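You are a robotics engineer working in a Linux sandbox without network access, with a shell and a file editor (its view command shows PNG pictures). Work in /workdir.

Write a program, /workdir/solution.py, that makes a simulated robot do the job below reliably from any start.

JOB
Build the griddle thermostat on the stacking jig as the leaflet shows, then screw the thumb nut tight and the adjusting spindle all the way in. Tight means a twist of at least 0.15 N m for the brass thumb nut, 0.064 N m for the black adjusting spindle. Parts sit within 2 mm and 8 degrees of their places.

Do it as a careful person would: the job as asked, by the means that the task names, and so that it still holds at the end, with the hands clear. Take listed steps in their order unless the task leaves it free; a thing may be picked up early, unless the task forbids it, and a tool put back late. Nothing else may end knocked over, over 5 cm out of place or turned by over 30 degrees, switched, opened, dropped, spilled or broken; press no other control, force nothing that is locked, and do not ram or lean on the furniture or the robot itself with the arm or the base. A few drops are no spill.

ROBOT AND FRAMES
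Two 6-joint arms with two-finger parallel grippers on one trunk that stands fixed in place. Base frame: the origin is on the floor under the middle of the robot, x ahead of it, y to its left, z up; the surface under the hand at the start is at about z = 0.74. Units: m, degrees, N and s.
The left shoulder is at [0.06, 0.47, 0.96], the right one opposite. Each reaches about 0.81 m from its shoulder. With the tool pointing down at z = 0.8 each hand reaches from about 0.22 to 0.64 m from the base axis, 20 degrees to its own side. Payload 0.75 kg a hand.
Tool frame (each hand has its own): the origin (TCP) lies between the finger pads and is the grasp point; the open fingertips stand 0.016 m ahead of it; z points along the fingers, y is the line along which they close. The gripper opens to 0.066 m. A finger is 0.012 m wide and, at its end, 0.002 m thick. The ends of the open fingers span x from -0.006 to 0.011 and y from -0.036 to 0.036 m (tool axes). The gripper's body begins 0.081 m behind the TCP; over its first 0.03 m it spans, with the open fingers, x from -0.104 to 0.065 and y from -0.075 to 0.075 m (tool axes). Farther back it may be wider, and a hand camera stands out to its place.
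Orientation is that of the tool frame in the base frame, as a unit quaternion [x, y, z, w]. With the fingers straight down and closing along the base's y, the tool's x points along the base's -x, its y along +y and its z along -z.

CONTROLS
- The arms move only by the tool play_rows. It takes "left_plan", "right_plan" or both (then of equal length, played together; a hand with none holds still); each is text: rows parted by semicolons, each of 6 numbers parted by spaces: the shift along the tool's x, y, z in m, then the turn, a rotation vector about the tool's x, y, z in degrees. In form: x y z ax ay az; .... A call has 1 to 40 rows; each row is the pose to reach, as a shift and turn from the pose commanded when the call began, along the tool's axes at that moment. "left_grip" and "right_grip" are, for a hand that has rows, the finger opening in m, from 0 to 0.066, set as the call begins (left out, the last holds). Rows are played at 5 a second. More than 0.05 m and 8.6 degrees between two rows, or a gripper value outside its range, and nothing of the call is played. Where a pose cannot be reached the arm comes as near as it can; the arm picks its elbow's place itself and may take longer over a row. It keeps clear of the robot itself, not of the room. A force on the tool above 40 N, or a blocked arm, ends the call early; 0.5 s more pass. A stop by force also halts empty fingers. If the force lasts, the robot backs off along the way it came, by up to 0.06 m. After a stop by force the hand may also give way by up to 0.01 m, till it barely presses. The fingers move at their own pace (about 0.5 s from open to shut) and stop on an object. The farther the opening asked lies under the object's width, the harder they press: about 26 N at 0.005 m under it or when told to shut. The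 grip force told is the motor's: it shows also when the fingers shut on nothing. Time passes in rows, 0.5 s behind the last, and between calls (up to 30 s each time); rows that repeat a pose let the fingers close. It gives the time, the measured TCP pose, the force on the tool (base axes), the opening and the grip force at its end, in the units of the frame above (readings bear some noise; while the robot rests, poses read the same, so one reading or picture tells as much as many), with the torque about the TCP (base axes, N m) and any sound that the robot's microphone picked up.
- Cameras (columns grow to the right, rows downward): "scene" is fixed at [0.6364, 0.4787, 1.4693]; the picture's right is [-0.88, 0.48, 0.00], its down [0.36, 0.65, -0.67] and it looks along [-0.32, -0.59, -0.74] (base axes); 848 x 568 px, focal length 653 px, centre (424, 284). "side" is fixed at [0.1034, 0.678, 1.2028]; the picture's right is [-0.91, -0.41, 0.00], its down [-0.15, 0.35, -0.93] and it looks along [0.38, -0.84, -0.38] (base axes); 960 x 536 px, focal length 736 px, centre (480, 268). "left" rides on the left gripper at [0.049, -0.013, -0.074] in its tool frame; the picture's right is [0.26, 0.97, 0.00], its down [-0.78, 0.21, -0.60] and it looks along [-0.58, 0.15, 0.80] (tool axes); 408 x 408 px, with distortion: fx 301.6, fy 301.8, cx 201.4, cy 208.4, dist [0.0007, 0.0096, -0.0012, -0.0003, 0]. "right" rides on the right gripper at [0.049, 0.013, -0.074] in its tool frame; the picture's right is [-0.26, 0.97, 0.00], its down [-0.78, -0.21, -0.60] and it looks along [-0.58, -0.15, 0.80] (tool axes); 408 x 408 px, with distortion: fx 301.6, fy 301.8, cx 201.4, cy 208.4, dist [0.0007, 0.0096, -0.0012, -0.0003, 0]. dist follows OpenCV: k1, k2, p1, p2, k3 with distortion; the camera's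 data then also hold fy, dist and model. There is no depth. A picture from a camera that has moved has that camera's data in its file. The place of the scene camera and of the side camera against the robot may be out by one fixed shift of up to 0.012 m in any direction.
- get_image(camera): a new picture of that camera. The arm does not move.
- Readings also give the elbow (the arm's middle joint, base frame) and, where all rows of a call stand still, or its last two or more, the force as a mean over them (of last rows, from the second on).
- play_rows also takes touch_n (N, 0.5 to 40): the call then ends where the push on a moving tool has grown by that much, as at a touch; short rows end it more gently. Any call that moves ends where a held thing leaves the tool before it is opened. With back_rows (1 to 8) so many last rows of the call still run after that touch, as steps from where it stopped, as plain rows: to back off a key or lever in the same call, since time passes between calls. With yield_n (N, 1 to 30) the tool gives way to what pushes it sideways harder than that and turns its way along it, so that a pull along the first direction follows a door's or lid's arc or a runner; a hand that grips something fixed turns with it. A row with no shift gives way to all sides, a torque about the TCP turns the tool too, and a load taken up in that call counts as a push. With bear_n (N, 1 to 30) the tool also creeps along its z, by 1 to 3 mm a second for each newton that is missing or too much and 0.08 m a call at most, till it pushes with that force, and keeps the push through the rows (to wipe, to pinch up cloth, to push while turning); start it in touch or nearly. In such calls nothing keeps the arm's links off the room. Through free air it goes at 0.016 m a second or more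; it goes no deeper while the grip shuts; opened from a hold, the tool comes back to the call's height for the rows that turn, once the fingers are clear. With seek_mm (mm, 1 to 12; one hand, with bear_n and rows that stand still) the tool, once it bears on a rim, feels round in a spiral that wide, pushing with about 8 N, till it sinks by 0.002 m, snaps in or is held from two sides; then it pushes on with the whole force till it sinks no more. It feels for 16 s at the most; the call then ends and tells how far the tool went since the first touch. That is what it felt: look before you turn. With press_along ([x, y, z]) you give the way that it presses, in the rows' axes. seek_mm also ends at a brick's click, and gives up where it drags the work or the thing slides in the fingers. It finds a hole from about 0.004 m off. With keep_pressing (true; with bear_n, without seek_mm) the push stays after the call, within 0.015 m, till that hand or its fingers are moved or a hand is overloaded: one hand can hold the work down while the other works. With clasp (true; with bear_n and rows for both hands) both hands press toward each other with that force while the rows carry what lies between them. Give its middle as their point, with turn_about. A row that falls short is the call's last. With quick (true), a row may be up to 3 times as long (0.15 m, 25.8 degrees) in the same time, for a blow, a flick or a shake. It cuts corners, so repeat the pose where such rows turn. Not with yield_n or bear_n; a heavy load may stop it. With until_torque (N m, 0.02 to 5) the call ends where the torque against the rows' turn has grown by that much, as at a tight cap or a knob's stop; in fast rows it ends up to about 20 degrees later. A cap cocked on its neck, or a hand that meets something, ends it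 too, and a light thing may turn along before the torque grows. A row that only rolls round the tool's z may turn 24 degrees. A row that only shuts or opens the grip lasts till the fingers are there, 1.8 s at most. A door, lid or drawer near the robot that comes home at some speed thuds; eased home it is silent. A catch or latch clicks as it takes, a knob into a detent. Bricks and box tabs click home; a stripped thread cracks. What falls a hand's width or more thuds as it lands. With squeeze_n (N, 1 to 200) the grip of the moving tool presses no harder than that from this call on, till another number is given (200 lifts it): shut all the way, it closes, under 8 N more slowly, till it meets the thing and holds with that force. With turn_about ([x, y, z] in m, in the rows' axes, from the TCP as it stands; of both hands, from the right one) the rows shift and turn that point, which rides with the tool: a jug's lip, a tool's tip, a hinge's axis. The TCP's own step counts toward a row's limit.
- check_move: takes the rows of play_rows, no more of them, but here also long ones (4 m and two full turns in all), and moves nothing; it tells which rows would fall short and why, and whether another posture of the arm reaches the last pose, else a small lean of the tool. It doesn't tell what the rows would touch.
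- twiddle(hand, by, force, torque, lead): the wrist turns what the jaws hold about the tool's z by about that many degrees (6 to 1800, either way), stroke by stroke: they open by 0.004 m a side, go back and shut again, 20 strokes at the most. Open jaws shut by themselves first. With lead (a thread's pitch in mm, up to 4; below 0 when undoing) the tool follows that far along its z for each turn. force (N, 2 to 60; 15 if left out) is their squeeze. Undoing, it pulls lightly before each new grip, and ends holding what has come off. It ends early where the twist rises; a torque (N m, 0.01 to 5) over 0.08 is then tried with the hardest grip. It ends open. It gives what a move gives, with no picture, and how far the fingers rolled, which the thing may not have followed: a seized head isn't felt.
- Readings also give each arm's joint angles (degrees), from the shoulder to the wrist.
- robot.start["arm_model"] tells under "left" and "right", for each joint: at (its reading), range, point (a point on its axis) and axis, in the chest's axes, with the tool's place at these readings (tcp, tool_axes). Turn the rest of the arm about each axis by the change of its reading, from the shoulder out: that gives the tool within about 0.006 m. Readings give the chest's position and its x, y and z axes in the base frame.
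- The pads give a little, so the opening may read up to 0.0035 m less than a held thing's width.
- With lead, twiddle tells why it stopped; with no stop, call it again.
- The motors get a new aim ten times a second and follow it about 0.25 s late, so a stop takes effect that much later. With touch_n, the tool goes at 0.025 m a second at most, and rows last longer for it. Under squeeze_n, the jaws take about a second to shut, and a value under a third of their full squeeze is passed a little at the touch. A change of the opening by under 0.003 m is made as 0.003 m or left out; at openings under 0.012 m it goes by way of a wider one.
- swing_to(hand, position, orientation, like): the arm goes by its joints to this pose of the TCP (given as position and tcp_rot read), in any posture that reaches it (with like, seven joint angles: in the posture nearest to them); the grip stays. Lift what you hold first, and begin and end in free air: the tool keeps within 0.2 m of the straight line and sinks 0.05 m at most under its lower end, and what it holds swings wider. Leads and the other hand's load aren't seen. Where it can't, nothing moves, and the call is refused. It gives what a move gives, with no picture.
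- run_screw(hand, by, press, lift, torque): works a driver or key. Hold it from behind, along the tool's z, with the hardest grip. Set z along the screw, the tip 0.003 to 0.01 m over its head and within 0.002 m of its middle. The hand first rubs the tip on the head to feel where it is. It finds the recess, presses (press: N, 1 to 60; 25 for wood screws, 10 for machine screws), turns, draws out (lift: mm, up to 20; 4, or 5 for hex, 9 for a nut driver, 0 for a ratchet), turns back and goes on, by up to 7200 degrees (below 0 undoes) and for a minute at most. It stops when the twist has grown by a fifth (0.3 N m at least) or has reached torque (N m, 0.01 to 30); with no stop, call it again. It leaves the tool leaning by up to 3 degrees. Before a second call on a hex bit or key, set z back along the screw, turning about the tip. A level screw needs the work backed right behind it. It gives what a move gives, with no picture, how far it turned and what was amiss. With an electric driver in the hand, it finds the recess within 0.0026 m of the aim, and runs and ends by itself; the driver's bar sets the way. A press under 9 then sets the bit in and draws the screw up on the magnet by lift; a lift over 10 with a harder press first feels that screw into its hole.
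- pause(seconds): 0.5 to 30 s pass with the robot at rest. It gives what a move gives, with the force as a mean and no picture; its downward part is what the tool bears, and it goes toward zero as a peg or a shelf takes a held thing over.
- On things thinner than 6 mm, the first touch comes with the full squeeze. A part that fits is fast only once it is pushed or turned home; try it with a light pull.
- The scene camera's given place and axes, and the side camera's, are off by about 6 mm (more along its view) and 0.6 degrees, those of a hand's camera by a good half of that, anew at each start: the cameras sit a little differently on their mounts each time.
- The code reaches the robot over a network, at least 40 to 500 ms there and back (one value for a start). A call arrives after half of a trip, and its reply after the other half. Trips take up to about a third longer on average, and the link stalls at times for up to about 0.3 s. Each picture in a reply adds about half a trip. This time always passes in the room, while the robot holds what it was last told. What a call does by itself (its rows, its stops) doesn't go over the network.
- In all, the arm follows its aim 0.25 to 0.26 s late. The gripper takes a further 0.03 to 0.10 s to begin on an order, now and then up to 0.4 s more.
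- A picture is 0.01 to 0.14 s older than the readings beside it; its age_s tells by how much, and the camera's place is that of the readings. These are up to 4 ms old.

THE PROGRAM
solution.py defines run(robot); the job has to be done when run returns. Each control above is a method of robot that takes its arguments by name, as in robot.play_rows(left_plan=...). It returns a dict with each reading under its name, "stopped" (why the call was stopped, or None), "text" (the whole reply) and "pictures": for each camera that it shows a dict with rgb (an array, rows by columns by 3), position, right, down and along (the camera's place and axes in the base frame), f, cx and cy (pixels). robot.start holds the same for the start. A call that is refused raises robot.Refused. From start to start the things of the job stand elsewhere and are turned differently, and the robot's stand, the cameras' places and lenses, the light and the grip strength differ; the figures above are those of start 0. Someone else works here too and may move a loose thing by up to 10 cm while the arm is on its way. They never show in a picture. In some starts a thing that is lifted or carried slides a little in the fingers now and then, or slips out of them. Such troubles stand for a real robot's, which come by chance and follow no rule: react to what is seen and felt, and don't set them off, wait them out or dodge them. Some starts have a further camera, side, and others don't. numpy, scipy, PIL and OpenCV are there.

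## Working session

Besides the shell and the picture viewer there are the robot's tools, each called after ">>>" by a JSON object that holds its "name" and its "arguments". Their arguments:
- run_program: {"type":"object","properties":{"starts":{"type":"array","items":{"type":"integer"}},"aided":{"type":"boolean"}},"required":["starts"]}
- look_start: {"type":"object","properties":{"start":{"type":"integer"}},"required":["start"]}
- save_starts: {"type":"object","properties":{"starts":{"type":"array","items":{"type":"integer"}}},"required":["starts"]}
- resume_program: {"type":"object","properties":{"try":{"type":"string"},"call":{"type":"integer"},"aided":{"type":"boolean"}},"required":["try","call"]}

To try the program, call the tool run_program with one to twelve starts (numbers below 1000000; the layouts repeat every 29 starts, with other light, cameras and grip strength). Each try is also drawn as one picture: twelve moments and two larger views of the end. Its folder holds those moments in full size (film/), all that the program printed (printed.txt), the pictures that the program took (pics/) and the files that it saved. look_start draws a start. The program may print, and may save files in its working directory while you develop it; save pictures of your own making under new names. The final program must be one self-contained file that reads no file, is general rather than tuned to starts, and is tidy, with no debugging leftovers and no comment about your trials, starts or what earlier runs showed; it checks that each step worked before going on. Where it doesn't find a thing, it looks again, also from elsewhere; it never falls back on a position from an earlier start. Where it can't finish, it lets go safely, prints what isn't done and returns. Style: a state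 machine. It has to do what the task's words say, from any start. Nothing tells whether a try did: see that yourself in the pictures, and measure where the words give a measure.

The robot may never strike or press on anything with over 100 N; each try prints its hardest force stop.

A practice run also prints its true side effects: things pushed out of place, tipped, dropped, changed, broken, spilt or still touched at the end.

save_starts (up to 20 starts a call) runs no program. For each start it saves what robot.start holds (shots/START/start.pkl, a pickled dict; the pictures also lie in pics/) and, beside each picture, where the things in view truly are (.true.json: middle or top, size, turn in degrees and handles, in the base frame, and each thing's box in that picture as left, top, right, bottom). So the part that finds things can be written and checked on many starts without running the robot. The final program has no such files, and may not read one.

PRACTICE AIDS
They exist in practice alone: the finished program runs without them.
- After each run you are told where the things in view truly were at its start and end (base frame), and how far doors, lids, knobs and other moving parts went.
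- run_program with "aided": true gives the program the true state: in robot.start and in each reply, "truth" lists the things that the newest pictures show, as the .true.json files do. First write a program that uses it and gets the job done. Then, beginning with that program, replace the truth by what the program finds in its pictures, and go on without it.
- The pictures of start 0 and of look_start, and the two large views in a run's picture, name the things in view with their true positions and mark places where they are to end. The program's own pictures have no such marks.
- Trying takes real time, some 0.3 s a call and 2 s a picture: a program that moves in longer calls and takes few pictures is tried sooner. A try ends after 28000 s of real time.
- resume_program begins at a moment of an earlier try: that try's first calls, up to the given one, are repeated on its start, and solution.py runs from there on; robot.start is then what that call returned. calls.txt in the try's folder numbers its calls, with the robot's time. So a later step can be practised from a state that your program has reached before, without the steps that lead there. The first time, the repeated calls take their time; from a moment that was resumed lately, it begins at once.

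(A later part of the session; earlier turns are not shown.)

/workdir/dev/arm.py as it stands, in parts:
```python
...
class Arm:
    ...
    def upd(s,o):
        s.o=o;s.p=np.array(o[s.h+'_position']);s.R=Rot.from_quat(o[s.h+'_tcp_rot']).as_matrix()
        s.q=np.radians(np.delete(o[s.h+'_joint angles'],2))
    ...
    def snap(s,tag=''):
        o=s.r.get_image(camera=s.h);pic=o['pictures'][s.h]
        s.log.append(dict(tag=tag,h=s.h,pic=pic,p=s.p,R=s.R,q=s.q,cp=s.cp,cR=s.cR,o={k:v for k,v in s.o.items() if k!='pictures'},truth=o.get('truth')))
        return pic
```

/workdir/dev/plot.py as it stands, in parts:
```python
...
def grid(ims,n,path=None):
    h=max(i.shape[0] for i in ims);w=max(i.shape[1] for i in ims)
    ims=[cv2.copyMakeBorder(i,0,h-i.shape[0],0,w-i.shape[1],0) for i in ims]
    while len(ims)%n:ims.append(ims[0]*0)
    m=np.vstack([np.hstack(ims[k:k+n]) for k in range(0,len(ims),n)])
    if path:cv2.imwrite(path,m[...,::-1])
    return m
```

View /workdir/v/a.png

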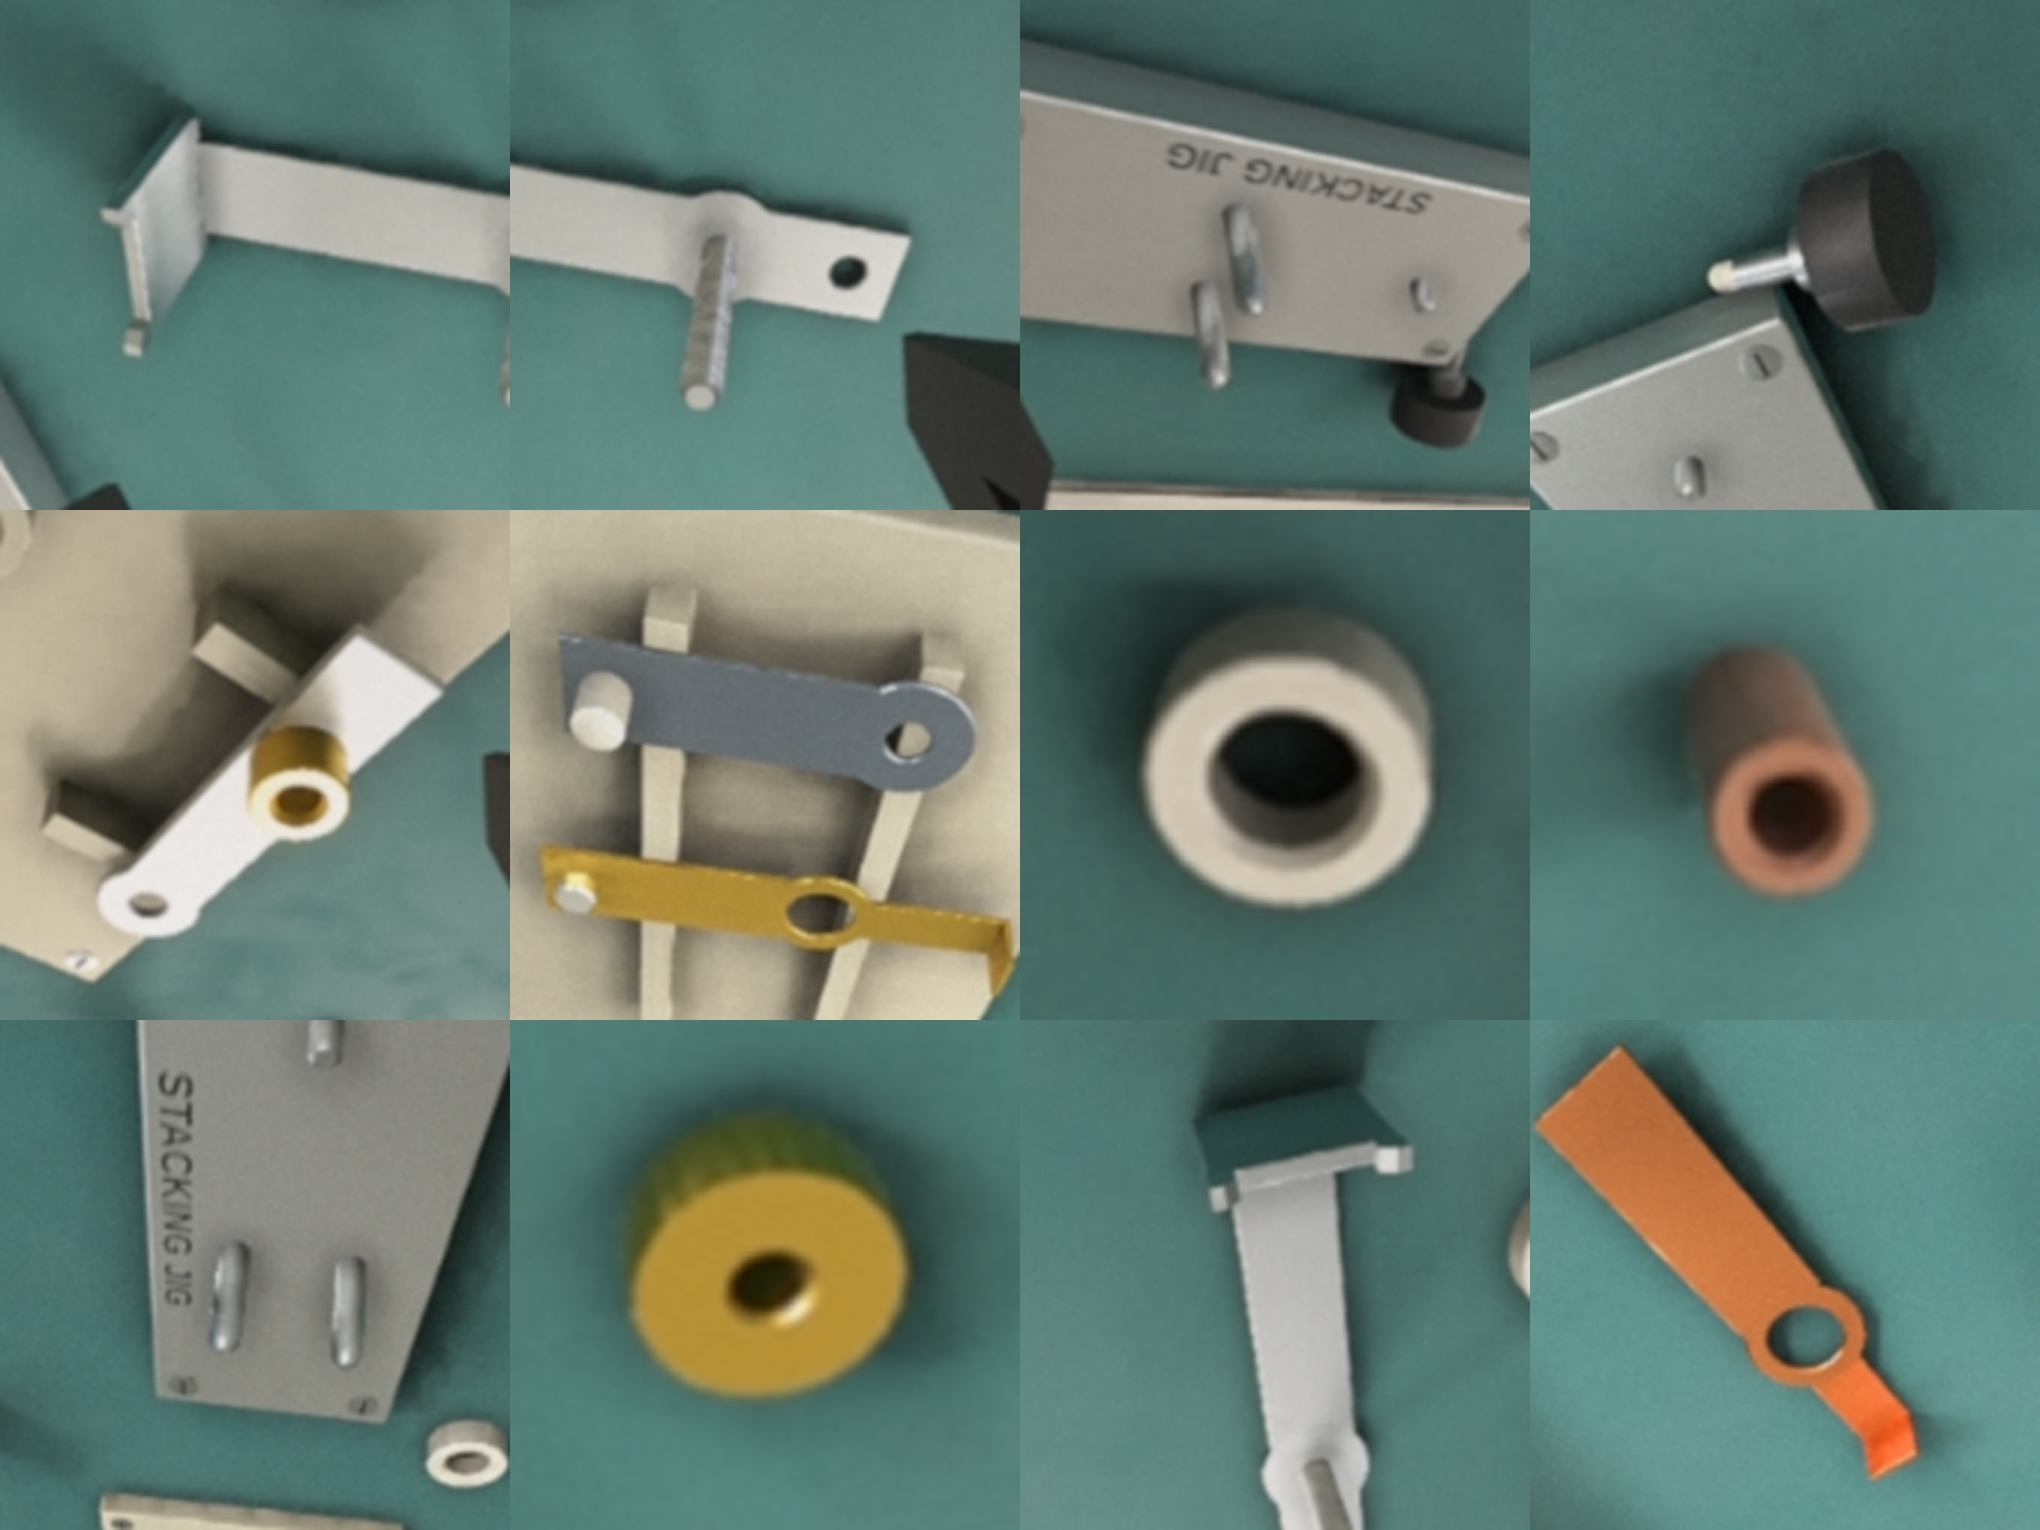

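```bash
mkdir -p /workdir/src; cd /workdir; cat > src/a_base.py <<'E'
import itertools

import cv2
import numpy as np
from scipy.spatial import ConvexHull
from scipy.spatial.transform import Rotation

MM = 0.001
DEG = np.pi / 180
UP = np.array([0.0, 0.0, 1.0])
TABLE_Z = 0.74


# ---------------------------------------------------------------- poses

def rot_x(a):
    c, s = np.cos(a), np.sin(a)
    return np.array([[1, 0, 0], [0, c, -s], [0, s, c]])


def rot_y(a):
    c, s = np.cos(a), np.sin(a)
    return np.array([[c, 0, s], [0, 1, 0], [-s, 0, c]])


def rot_z(a):
    c, s = np.cos(a), np.sin(a)
    return np.array([[c, -s, 0], [s, c, 0], [0, 0, 1]])


def rot_exp(w):
    return cv2.Rodrigues(np.array(w, float))[0]


def rot_log(R):
    return Rotation.from_matrix(R).as_rotvec()


def cross(a, b):
    a, b = np.asarray(a), np.asarray(b)
    return np.stack([a[..., 1] * b[..., 2] - a[..., 2] * b[..., 1],
                     a[..., 2] * b[..., 0] - a[..., 0] * b[..., 2],
                     a[..., 0] * b[..., 1] - a[..., 1] * b[..., 0]], -1)


def norm(v):
    return np.sqrt(np.sum(np.square(v), -1))


def unit(v):
    return v / (norm(v)[..., None] + 1e-12)


def wrap(a):
    return (a + np.pi) % (2 * np.pi) - np.pi


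def pose(p=(0, 0, 0), R=np.eye(3)):
    T = np.eye(4)
    T[:3, :3], T[:3, 3] = R, p
    return T


def inv(T):
    return pose(-T[:3, :3].T @ T[:3, 3], T[:3, :3].T)


def apply(T, P):
    return np.asarray(P) @ T[:3, :3].T + T[:3, 3]


def shifted(T, d):
    return pose(T[:3, 3] + d, T[:3, :3])


def nudged(T, d):
    """T shifted by d[:3] and turned about its own origin by d[3:], in the outer frame's axes."""
    return pose(T[:3, 3] + d[:3], rot_exp(d[3:]) @ T[:3, :3])


def gap(A, B):
    """The nudge that takes pose B to pose A."""
    return np.r_[A[:3, 3] - B[:3, 3], rot_log(A[:3, :3] @ B[:3, :3].T)]


def turned_about(T, centre, R):
    return pose(centre + R @ (T[:3, 3] - centre), R @ T[:3, :3])


def yaw_of(T):
    return np.arctan2(T[1, 0], T[0, 0])


def tilt_of(T):
    return np.arccos(np.clip(T[2, 2], -1, 1))


def skew(v):
    return np.array([[0, -v[2], v[1]], [v[2], 0, -v[0]], [-v[1], v[0], 0]])
E
cat > src/b_shape.py <<'E'
# ---------------------------------------------------------------- solid shapes

class Block:
    """A box, given by its spans in mm."""

    def __init__(self, x, y, z, stuff):
        self.lo = np.array([x[0], y[0], z[0]]) * MM
        self.hi = np.array([x[1], y[1], z[1]]) * MM
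        self.stuff = stuff

    def depth(self, P):
        """How far points lie outside (negative inside)."""
        d = np.maximum(self.lo - P, P - self.hi)
        return norm(np.maximum(d, 0)) + np.minimum(d.max(-1), 0)

    def span(self, P, D):
        """Where the rays P + t D enter and leave."""
        D = np.where(np.abs(D) < 1e-9, 1e-9, D)
        a, b = (self.lo - P) / D, (self.hi - P) / D
        return np.minimum(a, b).max(-1), np.maximum(a, b).min(-1)

    def edges(self, step):
        """Per edge: points, and the normals of the two faces that meet there."""
        for k in range(3):
            i, j = (k + 1) % 3, (k + 2) % 3
            n = int((self.hi[k] - self.lo[k]) / step + 0.63)
            for si, sj in itertools.product((-1, 1), repeat=2) if n else ():
                P = np.zeros((n, 3))
                P[:, k] = self.lo[k] + (self.hi[k] - self.lo[k]) * (np.arange(n) + 0.5) / n
                P[:, i] = self.hi[i] if si > 0 else self.lo[i]
                P[:, j] = self.hi[j] if sj > 0 else self.lo[j]
                yield P, np.tile(si * np.eye(3)[i], (n, 1)), np.tile(sj * np.eye(3)[j], (n, 1))

    def faces(self, step):
        for k, s in itertools.product(range(3), (-1, 1)):
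            axes = [self.lo[i] + (self.hi[i] - self.lo[i]) * (np.arange(n) + 0.5) / n
                    for i, n in enumerate(np.ceil((self.hi - self.lo) / step).astype(int))]
            axes[k] = [self.hi[k] if s > 0 else self.lo[k]]
            P = np.stack(np.meshgrid(*axes), -1).reshape(-1, 3)
            yield P, np.tile(s * np.eye(3)[k], (len(P), 1))


class Rod:
    """An upright cylinder or blunt cone, given in mm. As a bore it is cut out of a shape."""

    def __init__(self, d, z, stuff=None, at=(0, 0)):
        self.r0, self.r1 = np.broadcast_to(d, 2) * MM / 2
        self.z0, self.z1 = np.array(z) * MM
        self.at = np.array(at) * MM
        self.stuff = stuff

    def radius(self, z):
        return self.r0 + (self.r1 - self.r0) * np.clip((z - self.z0) / (self.z1 - self.z0), 0, 1)

    def depth(self, P):
        z = P[..., 2]
        a, b = norm(P[..., :2] - self.at) - self.radius(z), np.maximum(self.z0 - z, z - self.z1)
        return np.hypot(np.maximum(a, 0), np.maximum(b, 0)) + np.minimum(np.maximum(a, b), 0)

    def span(self, P, D, radius=None):
        r = radius or min(self.r0, self.r1) * 0.7 + max(self.r0, self.r1) * 0.3
        x, y = P[:, 0] - self.at[0], P[:, 1] - self.at[1]
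        a = D[:, 0] ** 2 + D[:, 1] ** 2 + 1e-12
        b = x * D[:, 0] + y * D[:, 1]
        root = np.sqrt(np.maximum(b * b - a * (x * x + y * y - r * r), 0))
        dz = np.where(np.abs(D[:, 2]) < 1e-9, 1e-9, D[:, 2])
        t0, t1 = (self.z0 - P[:, 2]) / dz, (self.z1 - P[:, 2]) / dz
        return np.maximum((-b - root) / a, np.minimum(t0, t1)), np.minimum((-b + root) / a, np.maximum(t0, t1))

    def circle(self, r, z, step):
        n = max(6, int(2 * np.pi * r / step + 0.63))
        a = (np.arange(n) + 0.5) * 2 * np.pi / n
        out = np.stack([np.cos(a), np.sin(a), 0 * a], 1)
        return np.r_[self.at, z] + out * r, out

    def edges(self, step):
        for r, z, s in ((self.r0, self.z0, -1), (self.r1, self.z1, 1)):
            P, out = self.circle(r, z, step)
            yield P, out, np.tile(s * UP, (len(P), 1))

    def levels(self, step):
        n = int((self.z1 - self.z0) / step + 0.63)
        return self.z0 + (self.z1 - self.z0) * (np.arange(n) + 0.5) / max(n, 1)

    def faces(self, step):
        for z in self.levels(step):
            yield self.circle(self.radius(z), z, step)
        for r, z, s in ((self.r0, self.z0, -1), (self.r1, self.z1, 1)):
            for ring in np.arange(r - min(step, r) * 0.55, 0, -step * 0.8):
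                P = self.circle(ring, z, step)[0]
                yield P, np.tile(s * UP, (len(P), 1))


class Shape:
    """Blocks and rods less bores, with sample points on the edges and faces."""

    def __init__(self, solids, bores=(), marks=(), step=1.3):
        self.solids, self.bores, self.step = solids, bores, step * MM
        found = [self._edge(*e, s.stuff, 1) for s in solids for e in s.edges(self.step)]
        found += [self._edge(*e, None, -1) for b in bores for e in b.edges(self.step)]
        for mark in marks:
            P, out = mark.circle(mark.r1, mark.z1, self.step)
            found.append((P, cross(UP, out), out, np.tile(UP, (len(P), 1)), np.ones(len(P))))
        self.P, self.T, self.N1, self.N2, self.W = (np.concatenate(c) for c in zip(*found))
        self.flanks = [(s.at, z, s.radius(z), (s.r1 - s.r0) / (s.z1 - s.z0))
                       for s in solids if isinstance(s, Rod) for z in s.levels(self.step)]
        self.flanks = [np.array(c) for c in zip(*self.flanks)]
        skin = [(P, N, np.full(len(P), s.stuff)) for s in solids for P, N in s.faces(1.6 * self.step)]
        P, N, stuff = (np.concatenate(c) for c in zip(*skin))
        keep = (self.depth(P + 0.2 * MM * N) > 0) & (self.depth(P - 0.2 * MM * N) < 0)
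        for mark in marks:
            keep &= mark.depth(P) > MM
        self.skin, self.skin_normal, self.skin_stuff = P[keep], N[keep], stuff[keep]
        self.hull = self.P[ConvexHull(self.P).vertices]
        self.centre = (self.P.min(0) + self.P.max(0)) / 2
        self.reach = norm(self.P - self.centre).max()

    def _edge(self, P, A, B, stuff, side):
        """Keeps the samples of a primitive's edge that are an edge of the whole shape."""
        A = A * side
        filled = sum(self.depth(P + 0.12 * MM * (i * A + j * B)) < 0 for i in (-1, 1) for j in (-1, 1))
        keep = (filled == 1) | (filled == 3)
        weight = np.where(filled == 1, 1.0, 0.4)
        B = np.where((filled == 3)[:, None], -B, B)
        return P[keep], cross(A, B)[keep], A[keep], B[keep], weight[keep]

    def depth(self, P, bored=True):
        d = np.min([s.depth(P) for s in self.solids], 0)
        for b in self.bores if bored else ():
            d = np.maximum(d, -b.depth(P))
        return d

    def hides(self, P, eye):
        """Which of the points are hidden from the eye by this shape, all in its own frame."""
        D = unit(eye - P)
        hidden = np.zeros(len(P), bool)
        near = np.flatnonzero(norm(cross(self.centre - P, D)) < self.reach)
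        if len(near):
            P, D = P[near], D[near]
            holes = [b.span(P, D, max(b.r0, b.r1)) for b in self.bores]
            for s in self.solids:
                a, b = s.span(P, D)
                a = np.maximum(a, 0)
                hit = b - a > 0.25 * MM
                for c, d in holes:
                    hit &= (c > a + 0.25 * MM) | (d < b - 0.25 * MM)
                hidden[near] |= hit
        return hidden

    def outline(self, eye):
        """Edge samples as seen from the eye: points, tangents, weights and outward directions."""
        D = unit(eye - self.P)
        a, b = np.sum(D * self.N1, 1), np.sum(D * self.N2, 1)
        P, T, W, out = self.P, self.T, self.W, (self.N1 + self.N2) * ((a > 0) != (b > 0))[:, None]
        keep = (a > 0) | (b > 0)
        if self.flanks:
            at, z, r, slope = self.flanks
            to_eye = eye[:2] - at
            c = (r + slope * (eye[2] - z)) / (norm(to_eye) + 1e-9)
            for s in (-1, 1):
                ang = np.arctan2(to_eye[:, 1], to_eye[:, 0]) + s * np.arccos(np.clip(c, -1, 1))
                radial = np.c_[np.cos(ang), np.sin(ang), 0 * ang]
                Q = np.c_[at, z] + radial * r[:, None]
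                P, T = np.r_[P, Q], np.r_[T, unit(UP + radial * slope[:, None])]
                W, out = np.r_[W, np.ones(len(Q))], np.r_[out, radial]
                keep = np.r_[keep, np.abs(c) < 0.95]
        return P, T, W, out, keep
E
cat > dev/geo.py <<'E'
import sys,pickle,glob,json,os,time
sys.path.insert(0,'/workdir/dev')
from plot import *
for f in ('a_base','b_shape'):exec(open(f'/workdir/src/{f}.py').read())
np.set_printoptions(suppress=True,linewidth=200,precision=2)
PAR=dict(
 jx0=-43,jx1=83,jw=29,jh=14,pinx=-20,pind=5,pinh=7,gx=28,gy=11,gd=6,gh=24,sx=7,sy=7,sd=8,
 bx0=-27,bx1=65,bw=7,bt=2,bD=19,bh=6,bsd=6,bsh=44,but=3,buw=12,buh=35,blw=9,blh=41,
 mx1=50.5,mw=7,mt=1.5,mD=19,mh=7,mpx=45,mpd=7,mph=9,
 sx1=51,sw=7,st=1.5,sD=19,sh=12.6,sx0=-34,stw=5,sth=11,scx=45,scd=7,sch=5.5,
 cx1=51,cx0=-25,cth=11,cch=4,
 tx1=66.5,tw=7,tt=3,tD=19,th=7,tbx=45,tbd=14,tbh=12,tbi=8,
 uD=11.6,ud=7.5,uh=26,rD=22,rd=13.5,rh=8,nD=24,nd=7.5,nh=13,
 kD=26,kh=13,kl=36,kd=6,kcd=10,kch=3,ktd=5,kth=4,
 rkx=63,rky=68,rkh=8,rlx=20,rlw=3,rly=55,rlh=17,rsx=8,
 trx=73,try_=50,trx0=-12,trx1=31,trl0=-37,trl1=-11,tpx=-34,tpy=24,tpd=4,tph=16,tsx=44,tsy=24,tsd=14,tsi=7,tsh=34)
def shapes(p):
    p=type('P',(),p);S={}
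    scr=lambda x0,x1,y,z,a,b:[Rod(p.sd,(z-1,z+0.1),at=(x,s*(y-b))) for x in(x0+a,x1-a) for s in(-1,1)]
    S['jig']=lambda:Shape([Block((p.jx0,p.jx1),(-p.jw,p.jw),(-p.jh,0),0),Rod(p.pind,(0,p.pinh),0,(p.pinx,0)),Rod((p.pind,2),(p.pinh,p.pinh+2),0,(p.pinx,0))]+[r for s in(-1,1) for r in(Rod(p.gd,(0,p.gh),0,(p.gx,s*p.gy)),Rod((p.gd,2),(p.gh,p.gh+3),0,(p.gx,s*p.gy)))],marks=scr(p.jx0,p.jx1,p.jw,0,p.sx,p.sy),step=2)
    S['bracket']=lambda:Shape([Block((p.bx0,p.bx1),(-p.bw,p.bw),(0,p.bt),0),Rod(p.bD,(0,p.bt),0),Rod(p.bsd,(p.bt,p.bsh-1),0),Rod((p.bsd,p.bsd-2),(p.bsh-1,p.bsh),0),Block((p.bx1-p.but,p.bx1),(-p.buw,p.buw),(0,p.buh),0),Block((p.bx1-p.but,p.bx1),(-p.buw,-p.blw),(p.buh,p.blh),0),Block((p.bx1-p.but,p.bx1),(p.blw,p.buw),(p.buh,p.blh),0)],[Rod(p.bh,(0,p.bt),at=(p.pinx,0))])
    S['bimetal']=lambda:Shape([Block((0,p.mx1),(-p.mw,p.mw),(0,p.mt),0),Rod(p.mD,(0,p.mt),0),Rod(p.mpd,(p.mt,p.mph),0,(p.mpx,0))],[Rod(p.mh,(0,p.mt))])
    S['brass']=lambda:Shape([Block((0,p.sx1),(-p.sw,p.sw),(0,p.st),0),Rod(p.sD,(0,p.st),0),Block((p.sx0,0),(-p.stw,p.stw),(0,p.st),0),Block((p.sx0,p.sx0+p.st),(-p.stw,p.stw),(p.st,p.sth),0),Rod(p.scd,(p.st,p.sch),0,(p.scx,0))],[Rod(p.sh,(0,p.st))])
    S['copper']=lambda:Shape([Block((0,p.cx1),(-p.sw,p.sw),(0,p.st),0),Rod(p.sD,(0,p.st),0),Block((p.cx0,0),(-p.stw,p.stw),(0,p.st),0),Block((p.cx0,p.cx0+p.st),(-p.stw,p.stw),(p.st,p.cth),0),Rod(p.scd,(-p.cch,0),0,(p.scx,0))],[Rod(p.sh,(0,p.st))])
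    S['bridge']=lambda:Shape([Block((0,p.tx1),(-p.tw,p.tw),(0,p.tt),0),Rod(p.tD,(0,p.tt),0),Rod(p.tbd,(p.tt,p.tbh),0,(p.tbx,0))],[Rod(p.th,(0,p.tt)),Rod(p.tbi,(0,p.tbh),at=(p.tbx,0))])
    S['tube']=lambda:Shape([Rod(p.uD,(0,p.uh),0)],[Rod(p.ud,(0,p.uh))])
    S['ring']=lambda:Shape([Rod(p.rD,(0,p.rh),0)],[Rod(p.rd,(0,p.rh))])
    S['nut']=lambda:Shape([Rod(p.nD,(0,p.nh),0)],[Rod(p.nd,(0,p.nh))])
    S['spindle']=lambda:Shape([Rod(p.kD,(p.kl-p.kh,p.kl),0),Rod(p.kcd,(p.kl-p.kh-p.kch,p.kl-p.kh),0),Rod(p.kd,(p.kth,p.kl-p.kh-p.kch),0),Rod(p.ktd,(0,p.kth),0)])
    S['rack']=lambda:Shape([Block((-p.rkx,p.rkx),(-p.rky,p.rky),(0,p.rkh),0)]+[Block((s*p.rlx-p.rlw,s*p.rlx+p.rlw),(-p.rly,p.rly),(p.rkh,p.rlh),0) for s in(-1,1)],marks=scr(-p.rkx,p.rkx,p.rky,p.rkh,p.rsx,p.rsx),step=2.5)
    S['tray']=lambda:Shape([Block((-p.trx,p.trx),(-p.try_,p.try_),(0,p.rkh),0)]+[Block((x-p.rlw,x+p.rlw),(p.trl0,p.trl1),(p.rkh,p.rlh),0) for x in(p.trx0,p.trx1)]+[Rod(p.tpd,(p.rkh,p.tph),0,(p.tpx,p.tpy)),Rod(p.tsd,(p.rkh,p.tsh),0,(p.tsx,p.tsy))],[Rod(p.tsi,(p.rkh,p.tsh),at=(p.tsx,p.tsy))],marks=scr(-p.trx,p.trx,p.try_,p.rkh,p.rsx,p.rsx),step=2.5)
    return S
NAMES={'stud bracket':'bracket','grey bimetal strip':'bimetal','brown ceramic tube':'tube','white ceramic ring':'ring','brass contact spring':'brass','copper contact spring':'copper','steel top bridge':'bridge','brass thumb nut':'nut','black adjusting spindle':'spindle'}
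def truth(start):
    th={}
    for f in glob.glob(f'/workdir/shots/{start%29}/pics/*.true.json'):
        for t in json.load(open(f))['things']:
            if t['name'] in NAMES:th[(t['name'],tuple(t['centre']))]=t
    return list(th.values())
E
cat > /tmp/a.py <<'E'
exec(open('/workdir/dev/geo.py').read())
t=time.time();S={k:f() for k,f in shapes(PAR).items()};print(time.time()-t,{k:(len(s.P),len(s.skin)) for k,s in S.items()})
# averaged rectified scene views of the fixtures
def rect(p,z,x0,x1,y0,y1,res=0.00033):
    xs=np.arange(x1,x0,-res); ys=np.arange(y1,y0,-res)
    X,Y=np.meshgrid(xs,ys,indexing='ij')
    P=np.stack([X,Y,np.full_like(X,z)],-1)-p['position']
    d=P@p['along']; u=p['cx']+p['f']*(P@p['right'])/d; v=p['cy']+p['f']*(P@p['down'])/d
    im=cv2.remap(p['rgb'],u.astype('f4'),v.astype('f4'),cv2.INTER_CUBIC)
    for x in np.arange(x0,x1,0.02):cv2.putText(im,'%.2f'%x,(0,int((x1-x)/res)+4),0,0.4,(255,255,0));cv2.line(im,(35,int((x1-x)/res)),(60,int((x1-x)/res)),(255,255,0))
    for y in np.arange(y0,y1,0.04):cv2.putText(im,'%.2f'%y,(int((y1-y)/res)-15,12),0,0.4,(255,255,0));cv2.line(im,(int((y1-y)/res),15),(int((y1-y)/res),40),(255,255,0))
    return im
grid([rect(pickle.load(open(f'shots/{i}/start.pkl','rb'))['pictures']['scene'],0.75,0.38,0.56,-0.34,0.28) for i in (30,)],1,'v/a.png')
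E
python3 /tmp/a.py
```

```text
0.15601181983947754 {'jig': (494, 2217), 'bracket': (621, 1614), 'bimetal': (296, 582), 'brass': (450, 739), 'copper': (422, 687), 'bridge': (412, 800), 'tube': (92, 262), 'ring': (172, 242), 'nut': (152, 446), 'spindle': (228, 653), 'rack': (884, 2784), 'tray': (658, 2299)}
```

View /workdir/v/a.png

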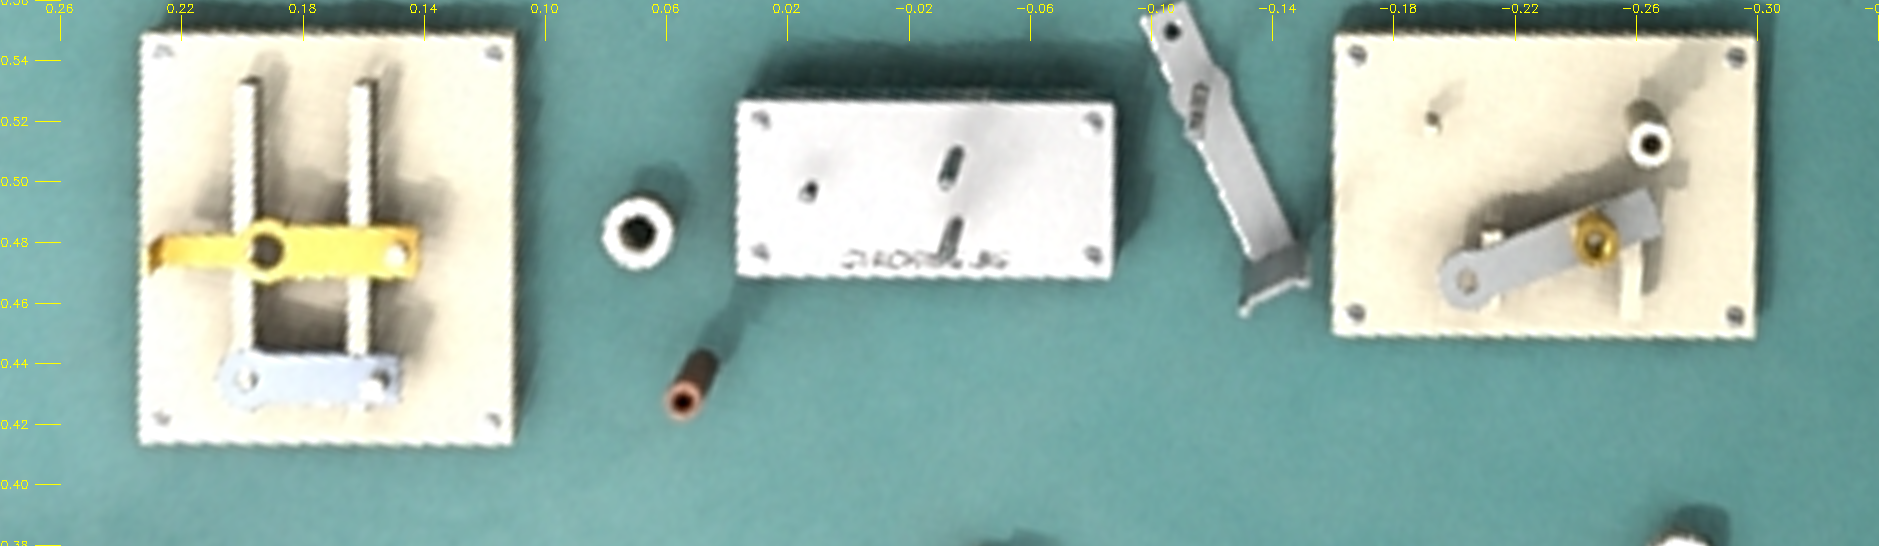

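```bash
cd /workdir && ls -la . src dev runs
```

```text
.:
total 44
drwxr-xr-x  9 agent agent 4096 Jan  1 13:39 .
drwxr-xr-x 22 root  root  4096 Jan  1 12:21 ..
drwxr-xr-x  3 agent agent 4096 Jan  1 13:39 dev
drwxr-xr-x  2 agent agent 4096 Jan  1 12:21 pics
drwxr-xr-x 10 agent agent 4096 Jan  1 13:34 runs
drwxr-xr-x 42 agent agent 4096 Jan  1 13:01 shots
-rw-r--r--  1 agent agent 2542 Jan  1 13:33 solution.py
drwxr-xr-x  2 agent agent 4096 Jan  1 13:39 src
drwxr-xr-x  3 agent agent 4096 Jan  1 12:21 start0
drwxr-xr-x  2 agent agent 4096 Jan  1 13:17 v

dev:
total 36
drwxr-xr-x 3 agent agent 4096 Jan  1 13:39 .
drwxr-xr-x 9 agent agent 4096 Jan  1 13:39 ..
drwxr-xr-x 2 agent agent 4096 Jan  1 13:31 __pycache__
-rw-r--r-- 1 agent agent 2048 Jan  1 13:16 arm.py
-rw-r--r-- 1 agent agent 4046 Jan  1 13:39 geo.py
-rw-r--r-- 1 agent agent 2311 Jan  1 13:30 kin.py
-rw-r--r-- 1 agent agent 3469 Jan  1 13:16 leaf.pkl
-rw-r--r-- 1 agent agent 1412 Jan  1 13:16 leaf.py
-rw-r--r-- 1 agent agent 1279 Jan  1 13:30 plot.py

runs:
total 40
drwxr-xr-x 10 agent agent 4096 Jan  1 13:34 .
drwxr-xr-x  9 agent agent 4096 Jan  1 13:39 ..
drwxr-xr-x  4 agent agent 4096 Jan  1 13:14 003_start0
drwxr-xr-x  4 agent agent 4096 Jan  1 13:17 004_start0
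drwxr-xr-x  4 agent agent 4096 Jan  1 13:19 005_start0
drwxr-xr-x  4 agent agent 4096 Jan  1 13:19 005_start1
drwxr-xr-x  4 agent agent 4096 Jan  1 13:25 006_start2
drwxr-xr-x  4 agent agent 4096 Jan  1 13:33 007_start3
drwxr-xr-x  4 agent agent 4096 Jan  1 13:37 008_start0
drwxr-xr-x  4 agent agent 4096 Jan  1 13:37 008_start6

src:
total 20
drwxr-xr-x 2 agent agent 4096 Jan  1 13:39 .
drwxr-xr-x 9 agent agent 4096 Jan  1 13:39 ..
-rw-r--r-- 1 agent agent 2098 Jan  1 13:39 a_base.py
-rw-r--r-- 1 agent agent 7988 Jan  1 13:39 b_shape.py
```

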